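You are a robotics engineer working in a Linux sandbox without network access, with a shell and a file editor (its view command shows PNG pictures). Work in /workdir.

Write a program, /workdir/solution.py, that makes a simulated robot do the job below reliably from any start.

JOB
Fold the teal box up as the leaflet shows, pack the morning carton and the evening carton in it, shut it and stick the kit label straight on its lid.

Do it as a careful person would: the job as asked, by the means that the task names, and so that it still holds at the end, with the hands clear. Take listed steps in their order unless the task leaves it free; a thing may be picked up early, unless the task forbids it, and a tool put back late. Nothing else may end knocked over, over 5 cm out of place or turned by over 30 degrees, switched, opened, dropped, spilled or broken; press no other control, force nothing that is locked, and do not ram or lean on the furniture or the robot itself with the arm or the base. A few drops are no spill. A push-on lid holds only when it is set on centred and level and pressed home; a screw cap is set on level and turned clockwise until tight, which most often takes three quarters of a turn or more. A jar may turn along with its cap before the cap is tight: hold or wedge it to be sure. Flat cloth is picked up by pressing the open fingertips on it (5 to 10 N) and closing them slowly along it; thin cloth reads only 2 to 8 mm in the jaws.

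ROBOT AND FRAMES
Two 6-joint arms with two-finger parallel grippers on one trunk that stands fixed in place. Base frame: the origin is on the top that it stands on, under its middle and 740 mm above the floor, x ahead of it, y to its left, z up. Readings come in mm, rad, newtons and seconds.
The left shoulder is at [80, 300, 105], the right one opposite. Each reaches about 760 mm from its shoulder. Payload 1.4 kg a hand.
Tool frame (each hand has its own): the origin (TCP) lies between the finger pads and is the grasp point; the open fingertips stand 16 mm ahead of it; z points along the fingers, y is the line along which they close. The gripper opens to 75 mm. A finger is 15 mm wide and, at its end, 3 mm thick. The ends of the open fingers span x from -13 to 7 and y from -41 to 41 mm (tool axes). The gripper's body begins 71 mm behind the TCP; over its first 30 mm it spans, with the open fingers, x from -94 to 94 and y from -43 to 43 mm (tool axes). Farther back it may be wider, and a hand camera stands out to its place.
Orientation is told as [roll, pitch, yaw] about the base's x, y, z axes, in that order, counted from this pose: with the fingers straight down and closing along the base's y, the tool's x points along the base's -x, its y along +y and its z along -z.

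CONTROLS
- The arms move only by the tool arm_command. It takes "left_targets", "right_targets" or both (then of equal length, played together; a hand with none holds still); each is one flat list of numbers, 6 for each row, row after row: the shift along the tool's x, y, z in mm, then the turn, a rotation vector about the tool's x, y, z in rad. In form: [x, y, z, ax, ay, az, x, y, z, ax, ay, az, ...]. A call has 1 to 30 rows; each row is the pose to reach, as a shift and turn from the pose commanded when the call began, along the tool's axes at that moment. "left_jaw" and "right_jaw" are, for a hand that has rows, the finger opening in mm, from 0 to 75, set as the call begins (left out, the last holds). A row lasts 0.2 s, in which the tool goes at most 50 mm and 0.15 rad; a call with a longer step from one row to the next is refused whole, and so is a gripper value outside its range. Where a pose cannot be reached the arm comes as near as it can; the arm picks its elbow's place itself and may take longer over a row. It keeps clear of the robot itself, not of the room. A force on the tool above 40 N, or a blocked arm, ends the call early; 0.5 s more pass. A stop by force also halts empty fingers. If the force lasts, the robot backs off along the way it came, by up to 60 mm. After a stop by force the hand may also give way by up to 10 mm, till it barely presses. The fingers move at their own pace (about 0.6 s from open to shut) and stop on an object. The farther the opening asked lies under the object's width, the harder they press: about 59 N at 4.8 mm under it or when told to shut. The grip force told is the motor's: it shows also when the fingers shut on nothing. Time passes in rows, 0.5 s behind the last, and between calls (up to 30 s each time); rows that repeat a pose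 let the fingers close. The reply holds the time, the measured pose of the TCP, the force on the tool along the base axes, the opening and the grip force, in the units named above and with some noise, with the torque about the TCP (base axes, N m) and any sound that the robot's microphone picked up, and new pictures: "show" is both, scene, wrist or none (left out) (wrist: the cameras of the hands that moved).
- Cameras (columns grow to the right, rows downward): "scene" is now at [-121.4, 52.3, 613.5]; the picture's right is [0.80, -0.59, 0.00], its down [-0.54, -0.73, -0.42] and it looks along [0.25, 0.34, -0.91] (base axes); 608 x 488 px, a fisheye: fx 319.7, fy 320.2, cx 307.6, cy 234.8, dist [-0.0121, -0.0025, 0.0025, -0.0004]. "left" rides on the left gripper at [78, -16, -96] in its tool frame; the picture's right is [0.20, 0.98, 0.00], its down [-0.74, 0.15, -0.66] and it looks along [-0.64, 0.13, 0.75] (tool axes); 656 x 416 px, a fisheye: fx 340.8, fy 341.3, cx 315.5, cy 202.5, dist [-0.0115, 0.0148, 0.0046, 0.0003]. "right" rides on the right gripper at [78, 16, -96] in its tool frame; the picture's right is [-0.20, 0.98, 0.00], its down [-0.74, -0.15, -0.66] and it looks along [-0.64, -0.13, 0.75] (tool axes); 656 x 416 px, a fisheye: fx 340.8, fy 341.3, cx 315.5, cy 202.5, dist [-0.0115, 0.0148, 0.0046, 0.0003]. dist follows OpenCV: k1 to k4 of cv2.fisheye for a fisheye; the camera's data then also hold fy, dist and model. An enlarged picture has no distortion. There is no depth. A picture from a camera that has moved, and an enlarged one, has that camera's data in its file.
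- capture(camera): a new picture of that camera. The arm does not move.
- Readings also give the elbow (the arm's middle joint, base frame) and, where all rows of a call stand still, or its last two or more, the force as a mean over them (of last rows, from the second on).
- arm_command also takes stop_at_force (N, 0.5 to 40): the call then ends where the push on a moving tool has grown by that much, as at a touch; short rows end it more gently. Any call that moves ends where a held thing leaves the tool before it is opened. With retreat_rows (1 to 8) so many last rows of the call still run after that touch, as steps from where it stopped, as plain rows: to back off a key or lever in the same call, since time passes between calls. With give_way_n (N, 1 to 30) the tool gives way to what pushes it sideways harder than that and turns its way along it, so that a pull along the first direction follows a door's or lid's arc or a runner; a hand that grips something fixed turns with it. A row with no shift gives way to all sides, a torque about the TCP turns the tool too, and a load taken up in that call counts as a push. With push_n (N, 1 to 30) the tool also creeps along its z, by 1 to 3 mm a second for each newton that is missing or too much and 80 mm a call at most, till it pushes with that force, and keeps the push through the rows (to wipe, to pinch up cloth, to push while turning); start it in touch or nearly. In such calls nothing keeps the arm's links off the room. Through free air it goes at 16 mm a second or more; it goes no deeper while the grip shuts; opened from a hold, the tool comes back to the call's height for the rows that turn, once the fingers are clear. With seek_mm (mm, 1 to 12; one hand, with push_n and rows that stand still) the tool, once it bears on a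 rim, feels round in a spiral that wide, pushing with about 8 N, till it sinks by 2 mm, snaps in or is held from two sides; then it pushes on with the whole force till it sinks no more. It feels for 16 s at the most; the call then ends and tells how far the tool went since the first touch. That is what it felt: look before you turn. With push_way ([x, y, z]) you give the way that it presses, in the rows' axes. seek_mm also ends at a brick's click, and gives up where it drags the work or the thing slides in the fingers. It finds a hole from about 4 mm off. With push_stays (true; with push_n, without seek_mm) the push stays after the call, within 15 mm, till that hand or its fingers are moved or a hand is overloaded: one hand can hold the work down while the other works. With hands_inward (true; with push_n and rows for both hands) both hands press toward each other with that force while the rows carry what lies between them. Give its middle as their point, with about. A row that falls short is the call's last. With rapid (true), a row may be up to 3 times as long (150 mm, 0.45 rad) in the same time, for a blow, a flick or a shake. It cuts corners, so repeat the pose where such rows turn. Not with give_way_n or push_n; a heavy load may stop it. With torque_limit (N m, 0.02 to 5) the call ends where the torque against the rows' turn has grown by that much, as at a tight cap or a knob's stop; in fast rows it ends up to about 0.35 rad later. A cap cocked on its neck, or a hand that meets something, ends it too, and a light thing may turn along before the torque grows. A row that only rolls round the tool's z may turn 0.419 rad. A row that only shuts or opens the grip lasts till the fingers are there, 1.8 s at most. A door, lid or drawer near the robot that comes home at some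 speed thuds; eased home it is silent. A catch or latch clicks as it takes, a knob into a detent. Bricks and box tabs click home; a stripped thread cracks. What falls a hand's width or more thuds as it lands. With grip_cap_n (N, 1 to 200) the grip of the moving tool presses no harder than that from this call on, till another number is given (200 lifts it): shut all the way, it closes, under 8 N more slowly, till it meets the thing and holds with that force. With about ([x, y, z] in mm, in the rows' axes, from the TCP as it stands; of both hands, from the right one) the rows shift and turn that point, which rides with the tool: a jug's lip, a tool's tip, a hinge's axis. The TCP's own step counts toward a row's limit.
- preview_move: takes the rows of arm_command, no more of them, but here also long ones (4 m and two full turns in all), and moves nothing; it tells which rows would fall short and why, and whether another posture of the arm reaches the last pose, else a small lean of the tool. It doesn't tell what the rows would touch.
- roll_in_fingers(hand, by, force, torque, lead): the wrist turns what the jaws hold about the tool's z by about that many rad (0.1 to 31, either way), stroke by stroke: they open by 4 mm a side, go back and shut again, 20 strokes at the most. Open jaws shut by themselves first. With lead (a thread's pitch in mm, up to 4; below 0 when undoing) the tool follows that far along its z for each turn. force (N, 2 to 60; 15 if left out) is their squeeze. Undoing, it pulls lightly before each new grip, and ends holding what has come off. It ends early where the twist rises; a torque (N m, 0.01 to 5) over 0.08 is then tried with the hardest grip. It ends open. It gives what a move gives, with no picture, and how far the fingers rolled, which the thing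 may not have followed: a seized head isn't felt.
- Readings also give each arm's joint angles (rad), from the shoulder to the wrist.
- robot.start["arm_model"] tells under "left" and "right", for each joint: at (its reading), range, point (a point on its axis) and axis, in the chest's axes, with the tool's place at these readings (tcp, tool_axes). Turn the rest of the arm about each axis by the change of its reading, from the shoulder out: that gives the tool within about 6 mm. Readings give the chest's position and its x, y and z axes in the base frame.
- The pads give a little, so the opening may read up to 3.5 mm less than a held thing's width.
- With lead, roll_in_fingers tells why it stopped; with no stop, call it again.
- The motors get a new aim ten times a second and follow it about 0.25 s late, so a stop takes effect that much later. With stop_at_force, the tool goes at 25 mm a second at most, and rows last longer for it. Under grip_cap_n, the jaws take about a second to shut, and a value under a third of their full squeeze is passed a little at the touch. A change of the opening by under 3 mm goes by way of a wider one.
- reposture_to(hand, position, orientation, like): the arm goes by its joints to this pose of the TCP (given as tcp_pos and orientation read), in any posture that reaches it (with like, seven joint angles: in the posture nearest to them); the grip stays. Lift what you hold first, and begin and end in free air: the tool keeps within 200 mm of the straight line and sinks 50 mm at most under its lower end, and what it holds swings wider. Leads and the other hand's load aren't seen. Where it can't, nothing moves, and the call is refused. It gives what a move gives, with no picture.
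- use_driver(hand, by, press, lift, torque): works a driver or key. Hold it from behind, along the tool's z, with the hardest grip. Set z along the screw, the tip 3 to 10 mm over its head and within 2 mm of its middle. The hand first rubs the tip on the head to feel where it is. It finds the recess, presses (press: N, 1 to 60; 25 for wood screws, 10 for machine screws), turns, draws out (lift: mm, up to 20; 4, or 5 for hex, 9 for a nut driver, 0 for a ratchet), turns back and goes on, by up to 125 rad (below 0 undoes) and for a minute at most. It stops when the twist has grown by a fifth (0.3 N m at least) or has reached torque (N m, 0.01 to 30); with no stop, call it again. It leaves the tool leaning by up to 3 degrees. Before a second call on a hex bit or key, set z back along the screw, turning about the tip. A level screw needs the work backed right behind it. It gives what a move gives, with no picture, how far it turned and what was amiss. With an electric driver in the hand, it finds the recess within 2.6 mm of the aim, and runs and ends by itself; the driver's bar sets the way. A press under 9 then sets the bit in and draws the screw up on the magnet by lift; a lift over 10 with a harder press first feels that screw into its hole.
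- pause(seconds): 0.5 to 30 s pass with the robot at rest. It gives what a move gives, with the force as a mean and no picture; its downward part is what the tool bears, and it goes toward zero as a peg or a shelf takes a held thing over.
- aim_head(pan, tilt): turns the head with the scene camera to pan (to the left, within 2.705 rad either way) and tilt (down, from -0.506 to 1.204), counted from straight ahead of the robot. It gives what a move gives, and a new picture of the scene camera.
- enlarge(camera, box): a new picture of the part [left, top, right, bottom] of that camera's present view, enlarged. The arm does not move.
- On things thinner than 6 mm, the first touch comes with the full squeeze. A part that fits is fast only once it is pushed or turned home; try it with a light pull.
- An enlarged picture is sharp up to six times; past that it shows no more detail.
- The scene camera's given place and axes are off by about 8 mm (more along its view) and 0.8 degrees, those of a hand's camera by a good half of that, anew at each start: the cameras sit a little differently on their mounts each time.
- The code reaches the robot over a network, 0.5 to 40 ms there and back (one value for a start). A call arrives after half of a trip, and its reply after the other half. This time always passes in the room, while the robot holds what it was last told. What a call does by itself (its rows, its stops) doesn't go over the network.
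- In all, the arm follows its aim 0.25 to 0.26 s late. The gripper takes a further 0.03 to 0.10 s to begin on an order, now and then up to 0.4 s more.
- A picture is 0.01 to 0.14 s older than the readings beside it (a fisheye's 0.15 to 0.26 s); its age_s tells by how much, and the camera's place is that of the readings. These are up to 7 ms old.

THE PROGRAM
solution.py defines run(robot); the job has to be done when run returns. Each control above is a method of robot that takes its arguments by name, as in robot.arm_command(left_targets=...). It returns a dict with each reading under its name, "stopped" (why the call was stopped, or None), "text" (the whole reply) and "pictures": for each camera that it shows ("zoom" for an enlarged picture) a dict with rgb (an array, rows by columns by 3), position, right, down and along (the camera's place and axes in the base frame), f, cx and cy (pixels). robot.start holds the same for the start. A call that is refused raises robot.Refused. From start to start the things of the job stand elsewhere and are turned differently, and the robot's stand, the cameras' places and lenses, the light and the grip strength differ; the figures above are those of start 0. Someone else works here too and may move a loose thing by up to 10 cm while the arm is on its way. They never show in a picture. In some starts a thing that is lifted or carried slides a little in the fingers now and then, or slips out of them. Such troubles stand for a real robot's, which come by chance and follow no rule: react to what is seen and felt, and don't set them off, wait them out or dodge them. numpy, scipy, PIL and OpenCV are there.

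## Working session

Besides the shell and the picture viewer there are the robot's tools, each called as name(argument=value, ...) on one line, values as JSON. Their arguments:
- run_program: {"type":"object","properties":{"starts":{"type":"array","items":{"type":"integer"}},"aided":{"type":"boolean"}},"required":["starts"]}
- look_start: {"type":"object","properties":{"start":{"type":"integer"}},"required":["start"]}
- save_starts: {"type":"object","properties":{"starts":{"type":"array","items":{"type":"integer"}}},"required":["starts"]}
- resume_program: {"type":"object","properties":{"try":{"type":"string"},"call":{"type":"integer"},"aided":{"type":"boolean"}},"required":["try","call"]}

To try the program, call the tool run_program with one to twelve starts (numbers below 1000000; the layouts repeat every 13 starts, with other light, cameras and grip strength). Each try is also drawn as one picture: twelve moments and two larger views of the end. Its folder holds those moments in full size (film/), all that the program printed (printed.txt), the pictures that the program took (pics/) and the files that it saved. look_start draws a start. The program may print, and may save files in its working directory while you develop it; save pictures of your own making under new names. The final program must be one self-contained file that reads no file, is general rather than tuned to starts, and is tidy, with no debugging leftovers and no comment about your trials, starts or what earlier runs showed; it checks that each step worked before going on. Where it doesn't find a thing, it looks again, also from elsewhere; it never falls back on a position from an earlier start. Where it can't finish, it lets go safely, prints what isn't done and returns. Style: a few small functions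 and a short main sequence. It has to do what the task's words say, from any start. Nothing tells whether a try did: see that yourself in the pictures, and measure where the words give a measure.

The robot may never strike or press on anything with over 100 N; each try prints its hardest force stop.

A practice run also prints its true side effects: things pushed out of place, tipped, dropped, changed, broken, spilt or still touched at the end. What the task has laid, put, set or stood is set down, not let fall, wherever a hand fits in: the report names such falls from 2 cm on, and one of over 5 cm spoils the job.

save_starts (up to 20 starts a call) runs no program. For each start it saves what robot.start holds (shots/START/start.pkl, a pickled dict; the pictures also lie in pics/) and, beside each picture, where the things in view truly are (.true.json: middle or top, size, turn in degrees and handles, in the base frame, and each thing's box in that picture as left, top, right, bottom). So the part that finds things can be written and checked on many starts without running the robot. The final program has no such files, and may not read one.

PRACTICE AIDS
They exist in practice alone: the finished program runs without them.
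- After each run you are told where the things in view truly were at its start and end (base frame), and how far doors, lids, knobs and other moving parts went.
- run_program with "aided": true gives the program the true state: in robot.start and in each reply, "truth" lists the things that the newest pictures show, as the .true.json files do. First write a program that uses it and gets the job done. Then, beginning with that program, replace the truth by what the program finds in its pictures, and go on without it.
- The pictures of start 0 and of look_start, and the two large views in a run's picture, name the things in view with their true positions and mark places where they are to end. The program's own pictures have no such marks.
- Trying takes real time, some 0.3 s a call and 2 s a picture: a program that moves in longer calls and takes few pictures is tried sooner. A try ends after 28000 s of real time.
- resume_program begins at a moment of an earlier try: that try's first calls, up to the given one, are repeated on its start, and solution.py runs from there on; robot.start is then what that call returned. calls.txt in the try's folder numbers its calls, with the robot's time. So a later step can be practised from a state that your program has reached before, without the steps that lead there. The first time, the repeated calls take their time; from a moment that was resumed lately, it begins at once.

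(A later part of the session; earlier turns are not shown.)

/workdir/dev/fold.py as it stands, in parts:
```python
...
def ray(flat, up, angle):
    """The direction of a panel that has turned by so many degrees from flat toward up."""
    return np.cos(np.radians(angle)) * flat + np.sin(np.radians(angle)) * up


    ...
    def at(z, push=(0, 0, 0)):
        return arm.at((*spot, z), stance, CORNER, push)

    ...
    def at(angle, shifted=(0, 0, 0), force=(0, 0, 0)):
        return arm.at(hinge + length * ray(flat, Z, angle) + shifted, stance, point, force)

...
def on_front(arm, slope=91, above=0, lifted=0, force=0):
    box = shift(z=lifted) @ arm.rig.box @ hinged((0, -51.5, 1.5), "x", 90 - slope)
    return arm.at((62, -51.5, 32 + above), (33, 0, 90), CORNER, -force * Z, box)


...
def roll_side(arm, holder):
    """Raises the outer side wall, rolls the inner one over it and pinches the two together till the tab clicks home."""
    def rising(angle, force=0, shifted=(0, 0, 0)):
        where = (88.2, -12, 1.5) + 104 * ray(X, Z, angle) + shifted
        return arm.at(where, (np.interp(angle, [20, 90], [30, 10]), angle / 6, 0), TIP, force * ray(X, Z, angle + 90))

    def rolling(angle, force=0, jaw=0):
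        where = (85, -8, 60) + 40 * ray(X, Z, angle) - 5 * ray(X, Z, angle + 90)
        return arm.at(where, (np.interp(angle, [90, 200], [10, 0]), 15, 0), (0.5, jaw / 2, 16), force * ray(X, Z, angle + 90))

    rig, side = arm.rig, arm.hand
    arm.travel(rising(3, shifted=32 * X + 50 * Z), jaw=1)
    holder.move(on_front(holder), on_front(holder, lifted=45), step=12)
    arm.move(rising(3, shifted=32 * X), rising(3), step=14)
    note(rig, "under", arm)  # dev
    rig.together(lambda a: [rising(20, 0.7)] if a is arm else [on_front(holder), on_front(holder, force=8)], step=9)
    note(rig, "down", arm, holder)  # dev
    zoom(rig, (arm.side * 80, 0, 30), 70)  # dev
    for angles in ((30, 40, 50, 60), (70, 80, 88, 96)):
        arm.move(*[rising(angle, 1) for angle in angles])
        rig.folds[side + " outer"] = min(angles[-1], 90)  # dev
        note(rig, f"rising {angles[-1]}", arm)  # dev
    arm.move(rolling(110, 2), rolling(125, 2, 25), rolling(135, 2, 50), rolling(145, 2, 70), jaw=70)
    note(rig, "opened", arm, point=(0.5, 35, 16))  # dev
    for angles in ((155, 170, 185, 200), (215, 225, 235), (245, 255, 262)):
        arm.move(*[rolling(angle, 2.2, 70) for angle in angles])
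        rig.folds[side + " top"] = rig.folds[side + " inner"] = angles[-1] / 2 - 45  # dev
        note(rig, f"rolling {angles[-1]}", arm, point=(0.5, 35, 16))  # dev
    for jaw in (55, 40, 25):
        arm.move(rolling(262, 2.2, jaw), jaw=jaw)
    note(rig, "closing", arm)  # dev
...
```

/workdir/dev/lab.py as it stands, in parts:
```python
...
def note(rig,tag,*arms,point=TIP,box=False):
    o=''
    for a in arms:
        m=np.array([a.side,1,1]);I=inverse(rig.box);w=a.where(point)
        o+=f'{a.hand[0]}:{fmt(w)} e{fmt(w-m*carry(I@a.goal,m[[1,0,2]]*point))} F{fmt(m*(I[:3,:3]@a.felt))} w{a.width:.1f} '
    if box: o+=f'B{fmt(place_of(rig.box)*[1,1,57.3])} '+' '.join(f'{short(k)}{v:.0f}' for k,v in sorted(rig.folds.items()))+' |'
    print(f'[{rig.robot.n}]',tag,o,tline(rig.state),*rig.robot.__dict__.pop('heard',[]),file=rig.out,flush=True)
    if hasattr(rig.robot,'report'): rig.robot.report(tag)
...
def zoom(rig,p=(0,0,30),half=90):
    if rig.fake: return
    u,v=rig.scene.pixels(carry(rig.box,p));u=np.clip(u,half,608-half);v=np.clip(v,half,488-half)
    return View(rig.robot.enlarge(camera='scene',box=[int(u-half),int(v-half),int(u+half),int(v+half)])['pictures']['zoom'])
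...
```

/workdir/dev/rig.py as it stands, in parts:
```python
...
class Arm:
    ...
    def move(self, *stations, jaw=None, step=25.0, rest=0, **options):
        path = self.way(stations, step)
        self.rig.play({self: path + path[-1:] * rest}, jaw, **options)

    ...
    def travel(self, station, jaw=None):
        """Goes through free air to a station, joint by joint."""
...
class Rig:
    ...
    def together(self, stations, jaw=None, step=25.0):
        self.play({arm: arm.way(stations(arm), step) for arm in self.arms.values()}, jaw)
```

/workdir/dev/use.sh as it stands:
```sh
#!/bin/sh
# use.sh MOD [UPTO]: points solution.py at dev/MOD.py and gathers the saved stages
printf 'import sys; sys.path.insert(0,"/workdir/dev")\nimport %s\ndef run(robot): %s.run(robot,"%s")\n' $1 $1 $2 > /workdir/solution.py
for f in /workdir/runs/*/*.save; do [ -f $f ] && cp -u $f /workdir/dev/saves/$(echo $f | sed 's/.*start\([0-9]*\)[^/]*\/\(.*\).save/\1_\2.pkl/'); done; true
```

```bash
cd /workdir/dev; cat kin.py; cat cal.py; cat see.py
```

```text
import numpy as np
from scipy.spatial.transform import Rotation

SIDE = {"left": 1.0, "right": -1.0}
DOWN = np.diag([-1.0, 1.0, -1.0])
UPPER_ARM, FOREARM, FOREARM_BEND = 264.0, np.hypot(245.0, 60.0), np.arctan2(60.0, 245.0)
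WRIST, HAND, CRANK = 74.0, 166.3, 44.0
LOW = np.array([-2.0, -1.536, 0.6, -1.536, 0.035, -2.059])
HIGH = np.array([1.85, 2.059, 3.054, 1.536, 3.107, 2.059])


def turn(axis, angle):
    c, s = np.cos(angle), np.sin(angle)
    i, j = {"x": (1, 2), "y": (2, 0), "z": (0, 1)}[axis]
    T = np.eye(4)
    T[i, i], T[i, j], T[j, i], T[j, j] = c, -s, s, c
    return T


def shift(x=0.0, y=0.0, z=0.0):
    T = np.eye(4)
    T[:3, 3] = x, y, z
    return T


def frame(R, p):
    T = np.eye(4)
    T[:3, :3], T[:3, 3] = R, p
    return T


def inverse(T):
    return frame(T[:3, :3].T, -T[:3, :3].T @ T[:3, 3])


def carry(T, points):
    return np.asarray(points, float) @ T[:3, :3].T + T[:3, 3]


def unit(v):
    v = np.asarray(v, float)
    return v / np.linalg.norm(v, axis=-1, keepdims=True)


def to_row(T):
    return np.r_[T[:3, 3], Rotation.from_matrix(T[:3, :3]).as_rotvec()]


def from_row(row):
    return frame(Rotation.from_rotvec(row[3:6]).as_matrix(), row[:3])


def links(hand, q):
    """Frames of shoulder, elbow, wrist, hand root and tool at the joint angles q."""
    s = SIDE[hand]
    shoulder = shift(60, 300 * s, 105) @ turn("z", -s * q[0]) @ shift(20) @ turn("y", q[1])
    elbow = shoulder @ shift(z=UPPER_ARM) @ turn("y", q[2] - np.pi / 2)
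    wrist = elbow @ shift(245, 0, 60) @ turn("y", q[3])
    root = wrist @ shift(WRIST) @ turn("z", s * (q[4] - np.pi / 2))
    tool = root @ turn("x", -s * q[5]) @ shift(HAND, 0, -CRANK) @ turn("y", np.pi / 2)
    return shoulder, elbow, wrist, root, tool


def forward(hand, q):
    return links(hand, q)[-1]


def joints(hand, T):
    """Joint angles that put the tool at T, whether or not they lie within their ranges."""
    s = SIDE[hand]
    root = carry(T, [-CRANK, 0, -HAND]) - [60, 300 * s, 105]
    heading = np.arctan2(root[1], root[0])
    R = turn("z", -heading)[:3, :3] @ T[:3, :3]
    swing, pitch = np.arcsin(np.clip(R[1, 2], -1, 1)), np.arctan2(-R[2, 2], R[0, 2])
    out = np.hypot(root[0], root[1]) - 20 - WRIST * np.cos(pitch)
    up = root[2] + WRIST * np.sin(pitch)
    bend = np.arccos(np.clip((out**2 + up**2 - UPPER_ARM**2 - FOREARM**2) / (2 * UPPER_ARM * FOREARM), -1, 1))
    lean = np.arctan2(out, up) - np.arctan2(FOREARM * np.sin(bend), UPPER_ARM + FOREARM * np.cos(bend))
    elbow = bend + FOREARM_BEND
    x = ((turn("y", pitch) @ turn("z", swing))[:3, :3].T @ R)[:, 0]
    return np.array([-s * heading, lean, elbow, pitch - lean - elbow + np.pi / 2, np.pi / 2 + s * swing, -s * np.arctan2(x[1], -x[2])])


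def margin(hand, T):
    q = joints(hand, T)
    return min((q - LOW).min(), (HIGH - q).min())


def rpy_pose(p, rpy):
    return frame(Rotation.from_euler("xyz", rpy).as_matrix() @ DOWN, p)


def pose_rpy(T):
    return Rotation.from_matrix(T[:3, :3] @ DOWN).as_euler("xyz")


def aim(p, z, x):
    """Pose at p with the fingers along z and the camera's side as near to x as may be."""
    z = unit(z)
    y = unit(np.cross(z, x))
    return frame(np.c_[np.cross(y, z), y, z], p)


def between(A, B, step=20.0, swing=0.1, least=1):
    """Poses on the straight way from A (left out) to B."""
    row = to_row(inverse(A) @ B)
    n = int(np.ceil(max(np.linalg.norm(row[:3]) / step, np.linalg.norm(row[3:]) / swing, least, 1)))
    return [A @ from_row(row * (i + 1) / n) for i in range(n)]


def jacobian(hand, q, point):
    """How a point that rides with the tool moves and how the tool turns with each joint."""
    s = SIDE[hand]
    shoulder, elbow, wrist, root, _ = links(hand, q)
    axes = np.array([[0, 0, -s], shoulder[:3, 1], elbow[:3, 1], wrist[:3, 1], s * root[:3, 2], -s * root[:3, 0]])
    pivots = np.array([[60, 300 * s, 0]] + [F[:3, 3] for F in (shoulder, elbow, wrist, root, root)])
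    return np.c_[np.cross(axes, point - pivots), axes].T
from see import *

# Joint zeros, flex of joints 2 to 5 under gravity, pose of the arm's foot, pose of the camera on its mount.
ERROR_MEAN = np.array([0] * 6 + [0.0015, 0.001, 0.01, 0.02] + [0] * 12, float)
ERROR_SPREAD = np.array([0.025] * 6 + [0.001, 0.001, 0.005, 0.008] + [3, 3, 3, 0.02, 0.02, 1e-6] + [4, 4, 7] + [0.006] * 3)


def mount(hand):
    s = SIDE[hand]
    return aim([78.3, -16.3 * s, -96.8], [-0.642, 0.134 * s, 0.755], [0.204 * s, 0.979, 0])


def gravity_torques(hand, q):
    """Rough load of the arm's own weight on joints 2 to 5, in N m."""
    frames = links(hand, q)
    centres = [carry(F, c) for F, c in zip(frames, ([0, 0, 132], [122, 0, 54], [55, 0, 0], [5, 0, 0], [-40, 0, -90]))]
    masses = np.array([1.5, 1.0, 0.47, 0.4, 0.7])
    torques = []
    for i, F in enumerate(frames[:4]):
        lever, axis = masses[i:] @ (centres[i:] - F[:3, 3]), F[:3, 1] if i < 3 else SIDE[hand] * F[:3, 2]
        torques.append(9.81e-3 * (lever[0] * axis[1] - lever[1] * axis[0]))
    return np.array(torques)


def true_pose(hand, errors, q, torques=None):
    torques = gravity_torques(hand, q) if torques is None else torques
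    foot = shift(60, 300 * SIDE[hand], 64)
    bent = q + errors[:6] + np.r_[0, errors[6:10] * torques, 0]
    return foot @ from_row(errors[10:16]) @ inverse(foot) @ forward(hand, bent)


def fit_errors(sights, tips, blank):
    """Errors of both arms and the blank's place that explain what the hands saw, and what is left unexplained.

    sights: (hand, joints, camera pose in the blank's frame, weights); tips: (hand, view, fingertip pixels)
    """
    loads, n = [gravity_torques(hand, q) for hand, q, *_ in sights], len(ERROR_MEAN)

    def unpack(v):
        errors = {hand: ERROR_MEAN + ERROR_SPREAD * v[i * n:(i + 1) * n] for i, hand in enumerate(SIDE)}
        return errors, blank @ place(*v[2 * n:] * [30, 30, 0.1])

    def misses(v):
        errors, B = unpack(v)
        mounts = {hand: mount(hand) @ from_row(errors[hand][16:]) for hand in SIDE}
        out = [v]
        for (hand, q, seen, weights), load in zip(sights, loads):
            camera = true_pose(hand, errors[hand], q, load) @ mounts[hand]
            out.append(weights @ to_row(inverse(B @ seen) @ camera) / 0.3)
        for hand, view, pixels in tips:
            out.append((view.pixels(TIP_MARKS, mounts[hand]) - pixels).ravel() / 0.7)
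        return np.concatenate(out)

    fit = least_squares(misses, np.zeros(2 * n + 3), method="lm", ftol=1e-3)
    return *unpack(fit.x), fit.fun[len(fit.x):].std()
import cv2
import numpy as np
from scipy.ndimage import map_coordinates
from scipy.optimize import least_squares
from scipy.spatial.transform import Rotation
from box import *


class View:
    """A picture with its lens; points are given in the camera's own frame."""

    def __init__(self, picture):
        self.data, self.rgb = picture, picture["rgb"]
        axes = np.array([picture["right"], picture["down"], picture["along"]]).T
        self.told = frame(Rotation.from_matrix(axes).as_matrix(), picture["position"])
        self.pose = self.told
        r, g, b = cv2.split(self.rgb.astype(np.float32))
        self.teal = cv2.GaussianBlur(np.minimum(g, b + 10) - r, (0, 0), 0.7)
        self.level = np.median(self.teal[self.teal > 25]) if (self.teal > 25).any() else 50.0

    def pixels(self, points, pose=None):
        d = carry(inverse(self.pose if pose is None else pose), points)
        p = self.data
        if p.get("model") == "fisheye":
            r = np.maximum(np.hypot(d[..., 0], d[..., 1]), 1e-9)
            angle = np.arctan2(r, d[..., 2])
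            scale = angle * np.polyval([*p["dist"][::-1], 1], angle**2) / r
        else:
            scale = 1 / np.maximum(d[..., 2], 1e-6)
        return d[..., :2] * scale[..., None] * [p["f"], p.get("fy", p["f"])] + [p["cx"], p["cy"]]

    def plan(self, image, plane, xs, ys):
        """The image as it lies in the xy plane of a frame, rows along ys."""
        X, Y = np.meshgrid(xs, ys)
        uv = self.pixels(carry(plane, np.dstack([X, Y, 0 * X]))).astype(np.float32)
        return cv2.remap(image, uv[..., 0], uv[..., 1], cv2.INTER_LINEAR)


def silhouette(view, camera, folds):
    """Rim points that outline the box for a camera given in the box's frame: panels, points, pixels, outward ways."""
    inside = np.array([carry(inverse(F), camera[:3, 3])[2] > 0 for F in panel_frames(folds).values()])
    points = RIM_POINT + np.outer(inside[RIM_PANEL], [0, 0, CARD])
    uv, ahead = (view.pixels(folded(folds, RIM_PANEL, points + d * RIM_WAY), camera) for d in (0, 0.5))
    covered = np.zeros(view.teal.shape, np.uint8)
    for number in range(len(PANELS)):
        cv2.fillPoly(covered, [np.round(np.clip(uv[RIM_PANEL == number], -9999, 9999)).astype(np.int32)], 1)
    out = unit((ahead - uv + 1e-9) @ [[0, 1], [-1, 0]])
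    cover = [sum(map_coordinates(covered, (uv + s * d * out).T[::-1], order=0, cval=9) for d in (3, 6)) for s in (1, -1)]
    keep = (cover[0] + cover[1] == 2) & (cover[0] != 1) & RIM_WAY.any(1)
    return RIM_PANEL[keep], points[keep], uv[keep], (out * (1.0 - cover[0][:, None]))[keep]


def teal_edges(view, camera, folds, reach):
    """The silhouette's points for which the teal ends within reach: panels, points, found pixels, outward ways."""
    panels, points, uv, out = silhouette(view, camera, folds)
    steps = np.arange(-reach - 3, reach + 3.01, 0.5)
    line = uv[:, None] + steps[None, :, None] * out[:, None]
    teal = map_coordinates(view.teal, [line[..., 1], line[..., 0]], order=1, cval=np.nan)
    drop = np.nan_to_num(teal[:, :-8] - teal[:, 8:], nan=-99) - 0.002 * view.level * np.abs(steps[4:-4])
    k = np.clip(drop.argmax(1), 2, len(steps) - 11)
    window = teal[np.arange(len(k))[:, None], k[:, None] + np.arange(-2, 11)]
    weight = np.clip(-np.diff(window), 0, None) ** 2
    at = steps[k] - 0.75 + 0.5 * (weight @ np.arange(12)) / (weight.sum(1) + 1e-9)
    found = (window[:, 0] - window[:, -1] > 0.5 * view.level) & np.isfinite(at)
    return panels[found], points[found], (uv + at[:, None] * out)[found], out[found]


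def edge_misses(view, camera, folds, edges):
    panels, points, uv, out = edges
    return ((view.pixels(folded(folds, panels, points), camera) - uv) * out).sum(1)


def match_blank(view, guess, span, angles, cell=2.5):
    """Best place of the flat blank's shape in the view within span of a guess, and how well it fits."""
    n, m = int(290 / cell), int(span / cell)
    grid = np.arange(-n - m, n + m + 1) * cell
    seen = view.plan((view.teal > 0.5 * view.level).astype(np.float32), guess @ shift(z=CARD), grid, grid)
    best = (-1.0, guess)
    for angle in angles:
        filled = np.zeros((2 * n + 1, 2 * n + 1), np.float32)
        corners = np.round(carry(turn("z", angle), RIM_POINT)[:, :2] / cell + n).astype(np.int32)
        for number in range(len(PANELS)):
            cv2.fillPoly(filled, [corners[RIM_PANEL == number]], 1)
        rim = filled - cv2.GaussianBlur(filled, (0, 0), 12 / cell)
        _, score, _, (i, j) = cv2.minMaxLoc(cv2.matchTemplate(seen, rim / (rim * filled).sum(), cv2.TM_CCORR))
        if score > best[0]:
            best = (score, guess @ shift((i - m) * cell, (j - m) * cell) @ turn("z", angle))
    return best[1], best[0]


def sight_blank(view, guess):
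    """The camera's pose in the flat blank's frame with a weight matrix for its errors, or None."""
    camera = inverse(match_blank(view, guess, 60, np.radians(np.arange(-8, 9, 2)))[0]) @ view.pose
    for reach in (20, 14, 8, 4, 3):
        edges = teal_edges(view, camera, {}, reach)
        if len(edges[0]) < 50:
            return None

        def misses(row):
            return np.r_[edge_misses(view, camera @ from_row(row), {}, edges), 0.03 * row[:3], 6 * row[3:]]

        fit = least_squares(misses, np.zeros(6), loss="cauchy", f_scale=reach / 6, x_scale=[1] * 3 + [0.004] * 3)
        camera = camera @ from_row(fit.x)
    good = np.abs(fit.fun[:-6]) < 1.0
    if good.sum() < 50 or good.mean() < 0.7:
        return None
    J = np.array([(misses(d) - misses(-d))[:-6][good] / (2 * d.sum()) for d in np.diag([0.1] * 3 + [5e-4] * 3)])
    return camera, np.linalg.cholesky(J @ J.T / good.sum() + 1e-9 * np.eye(6)).T


def fit_box(views, box, folds, loose, reaches=(16, 10, 5, 3)):
    """The box's place and the angles of its loose creases in the views, and how many edge points bear them out."""

    def unpack(v):
        return box @ place(*v[:3] * [15, 15, 0.1]), {**folds, **{n: folds[n] + 8 * d for n, d in zip(loose, v[3:])}}

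    def misses(v):
        B, angles = unpack(v)
        return np.concatenate([v] + [edge_misses(w, inverse(B) @ w.pose, angles, e) for w, e in zip(views, edges)])

    v = np.zeros(3 + len(loose))
    for reach in reaches:
        B, angles = unpack(v)
        edges = [teal_edges(view, inverse(B) @ view.pose, angles, reach) for view in views]
        v = least_squares(misses, v, loss="cauchy", f_scale=reach / 5, ftol=1e-3).x
    return *unpack(v), (np.abs(misses(v)[len(v):]) < 1.5).sum()


TIP_MARKS = np.array([[5.7, 38.3, 15.0], [5.7, -38.3, 15.0]])


def sight_fingertips(views, mount):
    """Pixels of the two open fingertips, which alone stay dark in all of a hand's views."""
    bright, tips = np.sort([view.rgb[..., 1] for view in views], 0)[-2].astype(np.float32), []
    for mark in TIP_MARKS:
        tip, root = views[0].pixels([mark, mark + [-4, 3 * np.sign(mark[1]), -35]], mount)
        u, v = np.round(tip).astype(int)
        patch = cv2.resize(bright[v - 45:v + 75, u - 60:u + 60], None, fx=4, fy=4, interpolation=cv2.INTER_CUBIC)
        dark = patch < (np.percentile(patch, 5) + np.percentile(patch[:100], 30)) / 2
        _, labels, stats, _ = cv2.connectedComponentsWithStats(dark.astype(np.uint8))
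        rows, cols = np.nonzero(labels == 1 + stats[1:, cv2.CC_STAT_AREA].argmax())
        spots = (np.c_[cols, rows] - 1.5) / 4 + [u - 60, v - 45]
        ahead = spots @ unit(tip - root)
        tips.append(spots[ahead > ahead.max() - 1.5].mean(0))
    return np.array(tips)
```

```bash
cd /workdir/dev; cat lay.py; cat fake.py; cat geo.py; cat rig0.py; cat show.py; cat ../runs/024*/out.txt
```

```text
from rig import *
from lab import note  # dev
import itertools

FACING = -np.pi / 2
# The middle and the mean radius of the flat blank's friction on the table.
BALANCE, SPREAD = np.array([0.0, 50.0, 0.0]), 125.0
# Spots on the right half of its edge where a fingertip may push it, with the way inward.
EDGES = [(15, -110.3, 0, 1), (70, -110.3, 0, 1), (131, -78, -1, 0), (185, -47, 0, 1), (210.5, -28, -1, 0), (210.5, 28, -1, 0),
         (185, 47, 0, -1), (131, 78, -1, 0), (127, 170, -1, 0), (105, 194, -0.33, -0.94), (73, 230, -1, 0), (30, 262, 0, -1)]


def crowding(rig, B, spare):
    """How badly the flat blank at B would be in the way of the other things."""
    rim = carry(B, RIM_POINT[::4])[:, :2]
    cost = 5 * max(0, rim[:, 0].max() + 15 - rig.wall_ahead) + 5 * max(0, rig.wall_behind + 15 - rim[:, 0].min())
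    for x, y, radius, height in rig.posts()[5:]:
        cost += height / 9 * max(0, radius + spare - np.linalg.norm(rim - [x, y], axis=1).min())
    return cost


def working_place(rig):
    """The freest place for the flat blank between the arms, with its lid pointing away from the robot."""
    places = [place(x, y, FACING) for x in np.arange(min(rig.edge - 90, 240), 90, -10) for y in np.arange(-300, 301, 10)]
    return min(places, key=lambda B: crowding(rig, B, 25) - 0.6 * B[0, 3] + 0.3 * abs(B[1, 3]))


def pushes():
    """The ways to push the flat blank: the spot on its edge, the direction and how the blank then moves, step by step."""
    for (x, y, dx, dy), s, slant in itertools.product(EDGES, (1, -1), (-0.3, 0, 0.3)):
        spot, way = np.array([s * x, y, 0.0]), carry(turn("z", slant), [s * dx, dy, 0])
        spin = np.cross(spot - BALANCE, way) / (SPREAD**2 + np.sum((spot - BALANCE) ** 2))
        step = shift(*spot + 8 * way) @ turn("z", 8 * spin[2]) @ shift(*-spot)
        yield spot, way, [np.linalg.matrix_power(step, n) for n in range(26)]


def pushing_pose(arm, spot, way, places):
    """The pose in the blank's frame with which the arm's trailing fingertips can follow it through the places."""
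    across, best = np.cross(way, [0, 0, 1]), (10, None)
    for trail, lean, camera in itertools.product((0.15, 0.4), (-0.6, -0.3, 0, 0.3, 0.6), (across, -across, way)):
        T = aim(spot, lean * across - trail * way - [0, 0, 1], camera)
        T = T @ shift(5 if T[2, 0] > 0 else -5.8, 0, -16.3)
        if min(margin(arm.hand, shift(z=z) @ B @ T) for B in (places[0], places[-1]) for z in (0, 40)) > 0.1:
            room = min(arm.room(B @ T) for B in places[::4] + places[-1:])
            best = max(best, (room, T), key=lambda option: option[0])
    return best[1]


def plan_push(rig, goal):
    """The push that brings the blank nearest to the goal: arm, pose and direction in the blank's frame, places passed."""

    def cost(B):
        off = np.linalg.norm(carry(B, BALANCE) - carry(goal, BALANCE))
        return np.hypot(0.8 * off, 150 * place_of(inverse(goal) @ B)[2]) + 0.3 * off + risk(B)

    def risk(B):
        return crowding(rig, B, 8) + 4 * max(0, carry(B, BALANCE)[0] + 30 - rig.edge)

    options = []
    for spot, way, steps in pushes():
        places = [rig.box @ step for step in steps]
        worst = np.maximum.accumulate([risk(B) for B in places])
        options += [(cost(places[n]) + 2 * (worst[n] - worst[0]), spot, way, places[:n + 1]) for n in range(1, len(places))]
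    for _, spot, way, places in sorted(options, key=lambda option: option[0]):
        for arm in sorted(rig.arms.values(), key=lambda arm: arm.side * carry(rig.box, spot)[1]):
            if (T := pushing_pose(arm, spot, way, [rig.box @ shift(*-20 * way)] + places)) is not None:
                return arm, T, way, places
    raise Trouble("the flat box lies out of reach")


def push_blank(rig, goal):
    arm, T, way, places = plan_push(rig, goal)
    poses = [places[0] @ shift(*-16 * way) @ T] + [B @ shift(*-2 * way) @ T for B in places]
    # Beyond the table's edge the card droops, so the fingertips go lower there.
    poses = [shift(z=-np.clip(0.4 * (P[0, 3] - rig.edge - 15), 0, 10)) @ P for P in poses]
    arm.travel(shift(z=40) @ poses[0], jaw=1)
    arm.move(shift(z=8) @ poses[0], *[(P, np.array([0, 0, -0.8])) for P in poses], step=9)
    note(rig, f"pushed {len(places)} {place_of(places[-1]) * [1, 1, 57.3]}", arm)  # dev
    arm.move(shift(z=12) @ places[-1] @ shift(*-6 * way) @ T, shift(z=40) @ places[-1] @ T)
    rig.box = places[-1]
    arm.park()


def lay_out(rig):
    """Pushes the flat blank to the working place."""
    for _ in range(20):
        survey(rig)
        goal = working_place(rig)
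        if (np.abs(place_of(inverse(goal) @ rig.box)) < [16, 12, 0.07]).all():
            return
        push_blank(rig, goal)
    raise Trouble("the flat box could not be brought between the arms")


def viewpoints(arm, middle, count):
    """Widely differing poses about a point, from each of which the hand's camera sees much of the flat blank."""
    chance, rim = np.random.default_rng(0), carry(arm.rig.box, RIM_POINT)

    def draw(roll):
        p = middle + chance.uniform([-130, -130, 30], [110, 130, 100]) + [0, 60 * SIDE[arm.hand], 0]
        away = unit((p - [60, 300 * SIDE[arm.hand], 0]) * [1, 1, 0])
        lean = chance.uniform(-0.1, 0.8) * away + chance.uniform(-0.4, 0.4) * np.cross(away, [0, 0, 1])
        return aim(p, lean - [0, 0, 1], -away) @ turn("z", roll + chance.uniform(-0.3, 0.3))

    def merit(T):
        camera = T @ mount(arm.hand)
        rays = unit(carry(inverse(camera), rim))
        seen = (rays[:, 2] > 0.6) & (np.abs(rays[:, 1] + 0.15) < 0.4)
        return (seen * unit(camera[:3, 3] - rim)[:, 2]).sum() + 20 * min(arm.room(T) - 28, 0)

    return [max((draw(roll) for _ in range(30)), key=merit) for roll in np.linspace(-1.5, 1.5, count)]


def calibrate(rig):
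    """Learns both arms' errors and the blank's exact place from the hands' views of it."""
    sights, tips = [], []
    for arm in rig.arms.values():
        seen = []
        for T in viewpoints(arm, working_place(rig)[:3, 3], 11):
            if arm.room(T) < 20:
                continue
            arm.travel(T, jaw=75)
            view = arm.look()
            if sight := sight_blank(view, rig.box):
                sights.append((arm.hand, arm.q, *sight))
            seen.append(view)
        tips.append((arm.hand, seen[0], sight_fingertips(seen, mount(arm.hand))))
        note(rig, f"sights {len(sights)} tips {len(seen)}")  # dev
        arm.park()
    errors, rig.box, rest = fit_errors(sights, tips, rig.box)
    for hand, arm in rig.arms.items():
        arm.errors = errors[hand]
    note(rig, f"calibrated {rest:.2f}", box=True)  # dev


from lab import survey  # dev
"""kinematic stand-in for the robot: python3 fake.py MOD STARTS [FROM] ; reports limits, steps and near misses per note()"""
import sys,os,pickle,importlib,numpy as np
from geo import *
FIX=[('table',np.eye(4),blk((-300,900),(-900,900),(-50,0))),('pole',np.eye(4),cyl((0,0,0),(0,0,600),22)),('polefoot',np.eye(4),cyl((0,0,0),(0,0,40),50))]+[(n,shift(60,y),cyl((0,0,0),(0,0,100),42)) for n,y in (('footL',300),('footR',-300))]
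SHAPE={'feeder':blk((-60,60),(-59,59),(0,75)),'morning':blk((-46,46),(-22,22),(0,17)),'evening':blk((-46,46),(-22,22),(0,17))}
D=Dist(FIX+[(n,np.eye(4),v) for n,v in SHAPE.items()])
BOX=int(os.environ.get('BOX',0));DRAW=os.environ.get('DRAW','').split(',');IMS=[]
class Refused(Exception): pass
class Fake:
    Refused=Refused
    def __init__(s,no):
        s.start=pickle.load(open(f'/workdir/shots/{no%13}/start.pkl','rb'));s.st=dict(s.start);s.T={h:rpy_pose(s.st[h+'_tcp_pos'],s.st[h+'_orientation']) for h in SIDE};s.n=0;s.t=0;s.bad={};s.no=no
    def flag(s,k,v): s.bad[k]=min(v,s.bad.get(k,99))
    def pieces(s): return [arm_pieces(h,joints(h,s.T[h]),s.st[h+'_gripper_width']) for h in SIDE]
    def report(s,tag):
        if s.bad: print(f'{s.no} [{s.n}] {tag}:',', '.join(f'{k} {v:.2g}' for k,v in sorted(s.bad.items(),key=lambda x:x[1])[:7]))
        s.bad={}
        if any(d and tag.startswith(d) for d in DRAW):
            B=s.rig.box;ps=s.true()[0]+s.true()[1]+box_pieces(B,s.rig.folds)+s.things()+FIX[1:]
            for e in ((60,-330,420),(0,420,330)):
                im=draw(ps,eye(carry(B,e),carry(B,[0,0,60])),f=520)[0];cv2.putText(im,tag,(4,14),0,.5,(200,0,0));IMS.append(im)
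    def things(s): return [(n,T,SHAPE[n]) for n,T in s.rig.things.items() if n in SHAPE]
    def true(s,i=-1):
        return [arm_pieces(h,joints(h,a.log[i][0]) if getattr(a,'log',0) else joints(h,a.goal),s.st[h+'_gripper_width']) for h,a in s.rig.arms.items()]
    def set(s,h,T):
        s.T[h]=T;s.st=dict(s.st);T=forward(h,s.rig.arms[h].wanted);s.st[h+'_tcp_pos']=T[:3,3];s.st[h+'_orientation']=pose_rpy(T)
    def reposture_to(s,hand,position,orientation):
        s.n+=1;s.t+=1.3;s.set(hand,rpy_pose(position,orientation));return s.st
    def arm_command(s,**k):
        s.n+=1;n=max(len(k.get(h+'_targets',[])) for h in SIDE)//6
        for h in SIDE:
            if h+'_jaw' in k: s.st[h+'_gripper_width']=k[h+'_jaw']
        for i in range(n):
            P=s.true(i)
            for d,a,b in D.near(*P,5)[:1]: s.flag('ARMS '+a[:3]+'/'+b[:3],d)
            C=[arm_pieces(h,joints(h,s.T[h]@from_row(np.array(k[h+'_targets'][6*i:6*i+6])) if h+'_targets' in k else s.T[h]),s.st[h+'_gripper_width']) for h in SIDE]
            for d,a,b in D.near(*C,2)[:1]: s.flag('GUARD '+a[:3]+'/'+b[:3],d)
            for h,p in zip(SIDE,P):
                if h+'_targets' not in k: continue
                T=s.rig.arms[h].log[i][0];m=margin(h,T)
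                if m<.06: q=joints(h,T);s.flag(f'LIMIT {h} J{1+np.minimum(q-LOW,HIGH-q).argmin()}',m)
                for d,a,b in D.near(p[3:],FIX+s.things()+p[:1],8):
                    if not (b=='table' and a[1]=='f' and a[3] in '01'): s.flag(a[:4]+'/'+b,d)
                if BOX:
                    for d,a,b in D.near(p[3:],box_pieces(s.rig.box,s.rig.folds),2):
                        if not (a[1]=='f' and a[3]=='0' and BOX==1): s.flag(a[:3]+'/'+b,d)
        for h in SIDE:
            if h+'_targets' in k:
                P=[s.T[h]@from_row(r) for r in np.reshape(k[h+'_targets'],(-1,6))]
                for a,b in zip([s.T[h]]+P,P):
                    r=to_row(inverse(a)@b)
                    if np.linalg.norm(r[:3])>50 or np.linalg.norm(r[3:])>.15: s.flag('STEP '+h,-np.linalg.norm(r[3:]))
                s.set(h,P[-1]);s.rig.arms[h].log=None
        s.t+=.2*n+.5;return s.st
    def pause(s,seconds): s.n+=1;s.t+=seconds;return s.st
    def aim_head(s,**k): s.n+=1;return s.st
    def capture(s,**k): s.n+=1;return s.st
    def enlarge(s,**k): s.n+=1;return dict(s.st,pictures={'zoom':s.start['pictures']['scene']})
if __name__=='__main__':
    import rig
    rows=rig.Arm.rows
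    def logged(a,path): a.log=path;return rows(a,path)
    rig.Arm.rows=logged
    m=importlib.import_module(sys.argv[1])
    for no in (range(13) if sys.argv[2]=='all' else map(int,sys.argv[2].split(','))):
        os.makedirs(f'/tmp/fake_start{no}',exist_ok=True);os.chdir(f'/tmp/fake_start{no}')
        f=Fake(no)
        try: m.run(f,*sys.argv[3:4])
        except rig.Trouble as e: print('TROUBLE',e)
        f.report('end');print(no,'calls',f.n,'time',round(f.t),'box',place_of(f.rig.box))
    if IMS:
        from mont import mont;mont(IMS,4,400)
"""convex-piece model of the arms and the box, a z-buffer renderer and distances"""
import numpy as np, cv2, mujoco
from scipy.spatial import ConvexHull
from box import *
def blk(x,y,z): return np.array([(a,b,c) for a in x for b in y for c in z],float)
def cyl(a,b,r,n=14):
    a,b=np.array(a,float),np.array(b,float);d=unit(b-a);u=unit(np.cross(d,[.3,.5,.8]));v=np.cross(d,u)
    return np.array([e+r*(np.cos(t)*u+np.sin(t)*v) for e in (a,b) for t in np.arange(n)*2*np.pi/n])
SEC=[(16,-5,5.8,0,1.8),(-11,-30,6,0.6,6.6),(-32,-50,6.3,2,15),(-48,-72,6.5,3,21.5),(-58,-94,6.6,3.5,25),(-66,-95,6.6,3.5,25)]
FINGER=[np.array([(x,y,z) for z,x0,x1,y0,y1 in SEC[i:i+2] for x in (x0,x1) for y in (y0,y1)],float) for i in range(5)]
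def parts(h):
    s=SIDE[h];c=np.array([78.3,-16.3*s,-96.8]);C=aim(c,[-.642,.134*s,.755],[.204*s,.979,0])
    return {0:[('upper',np.r_[cyl((0,-32,0),(0,32,0),33),cyl((0,-32,264),(0,32,264),33)])],
     1:[('elbow',np.r_[cyl((0,-46,0),(0,46,0),34),blk((40,70),(-42,42),(35,85))]),('fore',np.r_[blk((70,),(-27,27),(35,85)),cyl((245,-34,60),(245,34,60),31)])],
     2:[('w4',blk((-10,45),(-36,36),(-10,60))),('m5',cyl((74,0,33),(74,0,92),31))],
     3:[('m6',cyl((-32,0,0),(34,0,0),31))],
     4:[('motor',cyl((-44,0,-150),(-44,0,-88),29)),('plate',blk((-95,6.5),(-43,43),(-90,-66))),('lump',blk((-93,-73),(-15,15),(-112,-90))),('stalk',cyl((-18,-4*s,-126),(80,-17*s,-114),6,6)),('cam',carry(C,blk((-12,12),(-12,12),(-26,-2))))]}
def arm_pieces(h,q,w):
    F=links(h,q);o=[(h[0].upper()+n,F[i],v) for i,ps in PARTS[h].items() for n,v in ps]
    for s in (1,-1): o+=[(f"{h[0].upper()}f{'+-'[s<0]}{i}",F[4]@shift(y=s*w/2),v*[1,s,1]) for i,v in enumerate(FINGER)]
    return o
PARTS={h:parts(h) for h in SIDE}
PV={n:np.array([(x,y,z) for x,y in P[3] for z in (0,3)],float) for n,P in PANELS.items()}
def box_pieces(B,A): return [(n,B@F,PV[n]) for n,F in panel_frames(A).items()]
class Dist:
    def __init__(s,extra=()):
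        ps=arm_pieces('left',np.ones(6),0)+arm_pieces('right',np.ones(6),0)+box_pieces(np.eye(4),{})+list(extra);s.id={p[0]:i for i,p in enumerate(ps)}
        x='<mujoco><asset>'+''.join(f'<mesh name="m{i}" vertex="{" ".join(map(str,p[2].ravel()/100))}"/>' for i,p in enumerate(ps))+'</asset><worldbody>'+''.join(f'<body mocap="true"><geom type="mesh" mesh="m{i}"/></body>' for i in range(len(ps)))+'</worldbody></mujoco>'
        s.m=mujoco.MjModel.from_xml_string(x);s.d=mujoco.MjData(s.m)
    def put(s,ps):
        I=[s.id[p[0]] for p in ps];T=np.array([p[1] for p in ps]);s.d.mocap_pos[I]=T[:,:3,3]/100;s.d.mocap_quat[I]=Rotation.from_matrix(T[:,:3,:3]).as_quat()[:,[3,0,1,2]];return np.array(I)
    def near(s,a,b,far=30):
        I,J=s.put(a),s.put(b);mujoco.mj_kinematics(s.m,s.d);P,r=s.d.geom_xpos,s.m.geom_rbound;o=[]
        for i,j in zip(*np.nonzero(np.linalg.norm(P[I,None]-P[J],axis=2)-r[I,None]-r[J]<far/100)):
            d=mujoco.mj_geomDistance(s.m,s.d,I[i],J[j],far/100,None)*100
            if d<far-1e-6 and d!=0: o.append((round(d,1),a[i][0],b[j][0]))
        return sorted(o)
HULL={}
def draw(ps,C,size=(500,400),f=900,proj=None,bg=None):
    W,H=size;Z=np.zeros((H,W),np.float32);im=np.full((H,W,3),225,np.uint8) if bg is None else bg.copy();ID=np.zeros((H,W),np.int32);I=inverse(C)
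    for k,(n,T,v) in enumerate(ps):
        if n not in HULL: hl=ConvexHull(v);HULL[n]=(hl.simplices,hl.equations[:,:3])
        M=I@T;p=carry(M,v)
        if p[:,2].min()<15: continue
        uv=p[:,:2]/p[:,2:]*f+[W/2,H/2] if proj is None else proj(carry(T,v))
        col=np.array((60,190,180) if n in PANELS else (230,140,110) if n[0]=='L' else (130,140,240) if n[0]=='R' else (220,220,120))
        for t,N in zip(HULL[n][0],HULL[n][1]@M[:3,:3].T):
            if N@p[t[0]]>=0: continue
            q=uv[t];x0,y0=np.maximum(np.floor(q.min(0)).astype(int),0);x1,y1=np.minimum(np.ceil(q.max(0)).astype(int)+1,[W,H]);A=np.c_[q,np.ones(3)]
            if x1<=x0 or y1<=y0 or abs(np.linalg.det(A))<.5: continue
            m=np.zeros((y1-y0,x1-x0),np.uint8);cv2.fillConvexPoly(m,((q-[x0,y0])*16).astype(np.int32),1,8,4)
            c=np.linalg.solve(A,1/p[t,2]);z=np.minimum(c[0]*np.arange(x0,x1)+c[1]*np.arange(y0,y1)[:,None]+c[2],(1/p[t,2]).max());m=(m>0)&(z>Z[y0:y1,x0:x1])
            Z[y0:y1,x0:x1][m]=z[m];im[y0:y1,x0:x1][m]=col*(.45+.55*abs(N@unit([-.35,-.6,-.7])));ID[y0:y1,x0:x1][m]=k+1
    e=(ID!=np.roll(ID,1,0))|(ID!=np.roll(ID,1,1));im[e]=im[e]*.5
    return im,ID
def eye(p,at): z=unit(np.array(at,float)-p);return aim(p,z,np.cross(z,[0,0,1]) if abs(z[2])<.999 else [0,-1,0])
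import re, cv2, pickle, time, numpy as np
from kin import *
np.set_printoptions(precision=2,suppress=True,linewidth=170)
class Rec:
    """wraps the robot and records every call"""
    def __init__(s,robot):
        s.r=robot; s.start=robot.start; s.Refused=robot.Refused; s.f=open('log.pkl','wb'); s.n=0; s.last=robot.start
        s.dump('start',{},robot.start)
    def dump(s,name,kw,r):
        r2=dict(r); r2['pictures']={c:{k:v for k,v in p.items() if k!='rgb'} for c,p in r.get('pictures',{}).items()}
        for c,p in r.get('pictures',{}).items(): r2['pictures'][c]['png']=cv2.imencode('.png',p['rgb'])[1]
        pickle.dump((s.n,name,kw,r2,time.time()),s.f); s.f.flush()
    def __getattr__(s,name):
        if name=='report': raise AttributeError
        def call(**kw):
            s.n+=1
            r=getattr(s.r,name)(**kw); s.dump(name,kw,r); s.last=r
            for l in r['text'].splitlines():
                if name not in ('enlarge','capture') and not re.match(r'(left_|right_|chest|head pan|clock|stops so|\w+ joints allow|picture|truth)',l): s.__dict__.setdefault('heard',[]).append(f'<{s.n}:{l[:110]}>')
            return r
        return call
def project(p,P):
    d=(np.asarray(P,float)-p['position'])@np.array([p['right'],p['down'],p['along']]).T
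    if p.get('model')=='fisheye':
        r=np.hypot(d[...,0],d[...,1]); th=np.arctan2(r,d[...,2]); k=p['dist']
        g=th*(1+k[0]*th**2+k[1]*th**4+k[2]*th**6+k[3]*th**8)/np.maximum(r,1e-9)
    else: g=1/d[...,2]
    return np.stack([p['cx']+p['f']*g*d[...,0],p['cy']+p.get('fy',p['f'])*g*d[...,1]],-1)
"""show.py RUN COLS WIDTH calls... : pictures of these calls from the run's log -> pics/m.png"""
from ana import *
L=load(sys.argv[1]);ims=[]
for a in sys.argv[4:] or [n for n in L if L[n]['name']=='enlarge']:
    n=int(a);im=lp(L[n])['rgb'].copy();w=int(sys.argv[3]);im=cv2.resize(im,(w,im.shape[0]*w//im.shape[1]),interpolation=cv2.INTER_AREA);cv2.putText(im,str(n),(3,14),0,.5,(255,255,0));ims.append(im)
mont(ims,int(sys.argv[2]),int(sys.argv[3]))
=== call 161 t=301.1 next: ears
[166] gripped l:(59.7 -48.0 31.3) e(-2.3 3.0 -0.7) F(0.9 -0.7 -5.4) w2.4  box[250,0,2]-89/0 B70 F90 lid15
[167] located B(252.0 -3.0 -89.6) B70 F90 lid15 | box[250,0,2]-89/0 B70 F90 lid15
[170] ear 38 r:(115.2 -43.1 32.8) e(-1.5 -6.6 -1.1) F(0.1 1.9 1.4) w0.1  box[251,1,2]-88/0 B70 F90 rFE35
[171] ear 89 r:(95.5 -16.9 33.3) e(1.1 -5.7 0.1) F(-1.4 0.9 -1.4) w0.1  box[252,2,2]-87/0 F91 rFE92
[172] ear 140 r:(65.6 -21.1 33.3) e(2.5 -3.2 -0.7) F(-1.2 -0.4 -0.7) w0.1  box[252,2,2]-87/0 B69 F90 rFE142
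[174] released  box[252,2,2]-88/0 F90 rFE72
[177] ear 38 r:(119.3 48.2 34.9) e(2.6 -0.8 -2.2) F(-0.8 -1.0 0.9) w0.1  box[252,2,2]-88/0 F90 rBE39 rFE72
[178] ear 89 r:(92.4 30.6 43.3) e(1.2 -1.2 -2.4) F(-0.6 -0.4 0.8) w0.1  box[252,2,2]-88/0 B70 F90 rBE82 rFE72
[179] ear 140 r:(64.7 42.2 43.1) e(2.0 4.2 -0.5) F(-1.7 0.6 -0.7) w0.1  box[252,2,2]-88/0 B64 F90 lid15 rBE126 rFE72
[181] released  box[252,2,2]-88/0 F90 rBE63 rFE72
=== call 181 t=339.3 next: side1
[184] under r:(199.3 -12.3 4.4) e(7.2 -0.3 -2.5) F(-4.1 -0.5 -4.1) w0.1  box[244,10,24]-88/23 F68 rBE63 rFE72 rO3
[185] down r:(192.4 -8.8 37.0) e(6.4 3.2 -0.0) F(-2.8 -0.1 -1.0) w0.1 l:(60.0 -52.3 34.2) e(2.5 -1.4 -0.7) F(-0.4 -0.1 -6.9) w2.4  box[249,5,2]-88/0 B64 F90 rBE63 rFE72 rI14 rO9 rT16
[187] rising 60 r:(135.5 -10.1 94.2) e(-4.7 1.9 2.6) F(0.1 -0.2 -0.1) w0.1  box[249,5,2]-88/0 F91 rBE63 rFE72 rT18
[188] rising 96 r:(72.3 -9.5 104.7) e(-5.0 2.5 -0.3) F(-0.2 -0.2 -0.2) w0.1  box[249,5,2]-88/0 B64 F91 lid14 rBE63 rFE72
[189] opened r:(49.6 -7.5 85.0) e(-5.5 0.5 -2.0) F(0.3 -0.1 1.0) w70.0  box[249,5,2]-88/0 F91 rBE63 rFE72 rT18
[190] rolling 200 r:(54.8 -11.5 43.5) e(9.1 -3.5 -7.5) F(0.1 -0.4 1.5) w70.0  box[249,5,2]-88/0 F91 rBE63 rFE72 rT18
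[191] rolling 235 r:(71.3 -15.8 22.8) e(13.3 -7.8 -7.3) F(0.1 0.4 0.7) w70.0  box[249,5,2]-88/0 F91 rBE63 rFE72 rT18
[192] rolling 262 r:(88.3 -14.4 15.8) e(13.8 -6.4 -5.3) F(0.2 0.1 0.5) w70.0  box[249,5,2]-88/0 F91 rBE63 rFE71 rT18
[195] closing r:(104.0 -13.8 17.2) e(17.1 -5.8 -3.9) F(-0.1 -0.1 0.7) w25.0  box[249,5,2]-88/0 F91 rBE63 rFE59 rT18
[196] pinched r:(81.6 -3.5 18.1) e(-3.2 4.5 -1.9) F(0.6 -0.8 2.1) w2.5 l:(58.1 -51.2 34.4) e(0.6 -0.3 -0.5) F(0.0 -0.2 -6.5) w2.4  box[249,4,2]-88/0 B64 F91 rBE63 rFE88 rT18
[197] opened r:(81.9 -3.5 18.2) e(-2.9 4.5 -1.8) F(0.5 -0.8 2.0) w40.1  box[249,4,2]-88/0 B64 F91 rBE63 rFE72 rT18
[204] located B(255.0 1.0 -89.6) B65 F61 lid14 rBE70 rFE72 rI86 rO90 rT86 | box[253,4,2]-89/0 B65 F61 lid14 rFE72
=== call 205 t=373.9 next: end
```

View /workdir/start0/pics/000_scene.png

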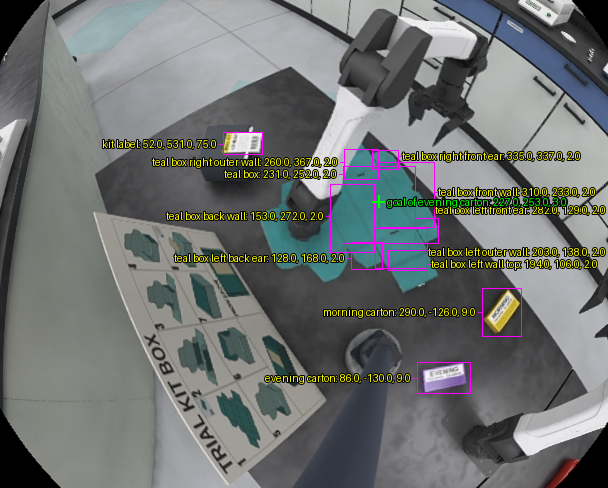

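```bash
cd /workdir/dev
python3 - <<'E'
s=open('fold.py').read()
a=s.index("    def rising(angle");b=s.index("    def rolling(angle")
s=s[:a]+'''    def rising(angle, force=0, shifted=(0, 0, 0)):
        where = (88.2, -18, 1.5) + 104 * ray(X, Z, angle) + shifted
        return arm.at(where, (np.interp(angle, [20, 90], [45, 10]), angle / 6, 0), TIP, force * ray(X, Z, angle + 90))

'''+s[b:]
a=s.index("    arm.travel(rising(3");b=s.index("    arm.move(rolling(110")
s=s[:a]+'''    arm.travel(rising(10, shifted=32 * X + 50 * Z), jaw=1)
    holder.move(on_front(holder), on_front(holder, 68), on_front(holder, 68, lifted=55), step=12)
    arm.move(rising(10, shifted=32 * X), rising(10), step=14)
    note(rig, "under", arm)  # dev
    zoom(rig, (arm.side * 80, 0, 30), 70)  # dev
    rig.together(lambda a: [rising(20, 0.7)] if a is arm else [on_front(holder, 68), on_front(holder, 68, force=5)], step=9)
    note(rig, "down", arm, holder)  # dev
    for angles in ((30, 40), (50, 60), (70, 80)):
        arm.move(*[rising(angle, 0.9) for angle in angles])
        rig.folds[side + " outer"] = min(angles[-1], 90)  # dev
        note(rig, f"rising {angles[-1]}", arm)  # dev
    holder.move(on_front(holder, force=8))
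    note(rig, "upright", arm, holder)  # dev
    arm.move(rising(88, 1), rising(96, 1.5))
    note(rig, "risen", arm)  # dev
    zoom(rig, (arm.side * 80, 0, 30), 70)  # dev
'''+s[b:]
open('fold.py','w').write(s)
E
SKIP=front BOX=1 timeout 500 python3 fake.py main 10 2>&1 | tail -22; sh use.sh main end
```

```text
10 [18] tipped: Rf-/lid -21, Rf+/lid -20, Rpl/lid -13, Rpl/tuck -11, Rpl/right wing -2.7, Rf-/right wing 1.2
10 [21] pinched: Rf-/tuck -19, Rf-/lid -3.5, Rpl/tuck -0.4
10 [41] gripped: Lf-/front -0.3, Lf-/left wing 1
10 [56] under: Lf+/front -4.5, Rcam/Rupper -3.5, Lf-/front -1.9
10 [57] down: Rcam/Rupper 2.7
10 [61] upright: Lf+/front -4.5, Lf-/front -1.9
10 [65] rolling 235: Rf+/right inner -4.8
10 [66] rolling 262: Rf+/right inner -0.5
10 [69] closing: Rf-/right front ear 0.4, Rf-/right outer 0.4, Rf-/right top 1.6
10 [70] pinched: Rf-/right inner -7.5, Rf-/right top -6.2, Rf-/right outer -0.7, Rf-/right front ear -0.2
10 [76] located: Lf-/front -1.9, Lf+/front 0
10 calls 76 time 158 box [240.    0.   -1.6]
```

```bash
cd /workdir/dev; sed -i 's/\[45, 10\]), angle \/ 6, 0), TIP/[45, 10]), angle \/ 6, (angle - 96) \/ 2.5), TIP/' fold.py; SKIP=front BOX=1 timeout 500 python3 fake.py main 10 2>&1 | tail -9; sh use.sh main end
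```

```text
10 [56] under: Lf+/front -4.5, Lf-/front -1.9, Rpla/evening -1.6, Rf-3/evening 3.5, Rf-4/evening 3.5, Rf-2/evening 7, Rf-1/evening 7.9
10 [57] down: Rpla/evening 5.6
10 [61] upright: Lf+/front -4.5, Lf-/front -1.9
10 [65] rolling 235: Rf+/right inner -4.8
10 [66] rolling 262: Rf+/right inner -0.5
10 [69] closing: Rf-/right front ear 0.4, Rf-/right outer 0.4, Rf-/right top 1.6
10 [70] pinched: Rf-/right inner -7.5, Rf-/right top -6.2, Rf-/right outer -0.7, Rf-/right front ear -0.2
10 [76] located: Lf-/front -1.9, Lf+/front 0
10 calls 76 time 159 box [240.    0.   -1.6]
```

```bash
cd /workdir/dev; sed -i 's/\[45, 10\]), angle \/ 6, (angle - 96) \/ 2.5)/[42, 10]), angle \/ 6, (angle - 96) \/ 4)/' fold.py; SKIP=front BOX=1 timeout 500 python3 fake.py main 10 2>&1 | grep -E "under|down"; sh use.sh main end
```

```text
10 [56] under: Lf+/front -4.5, Lf-/front -1.9
```

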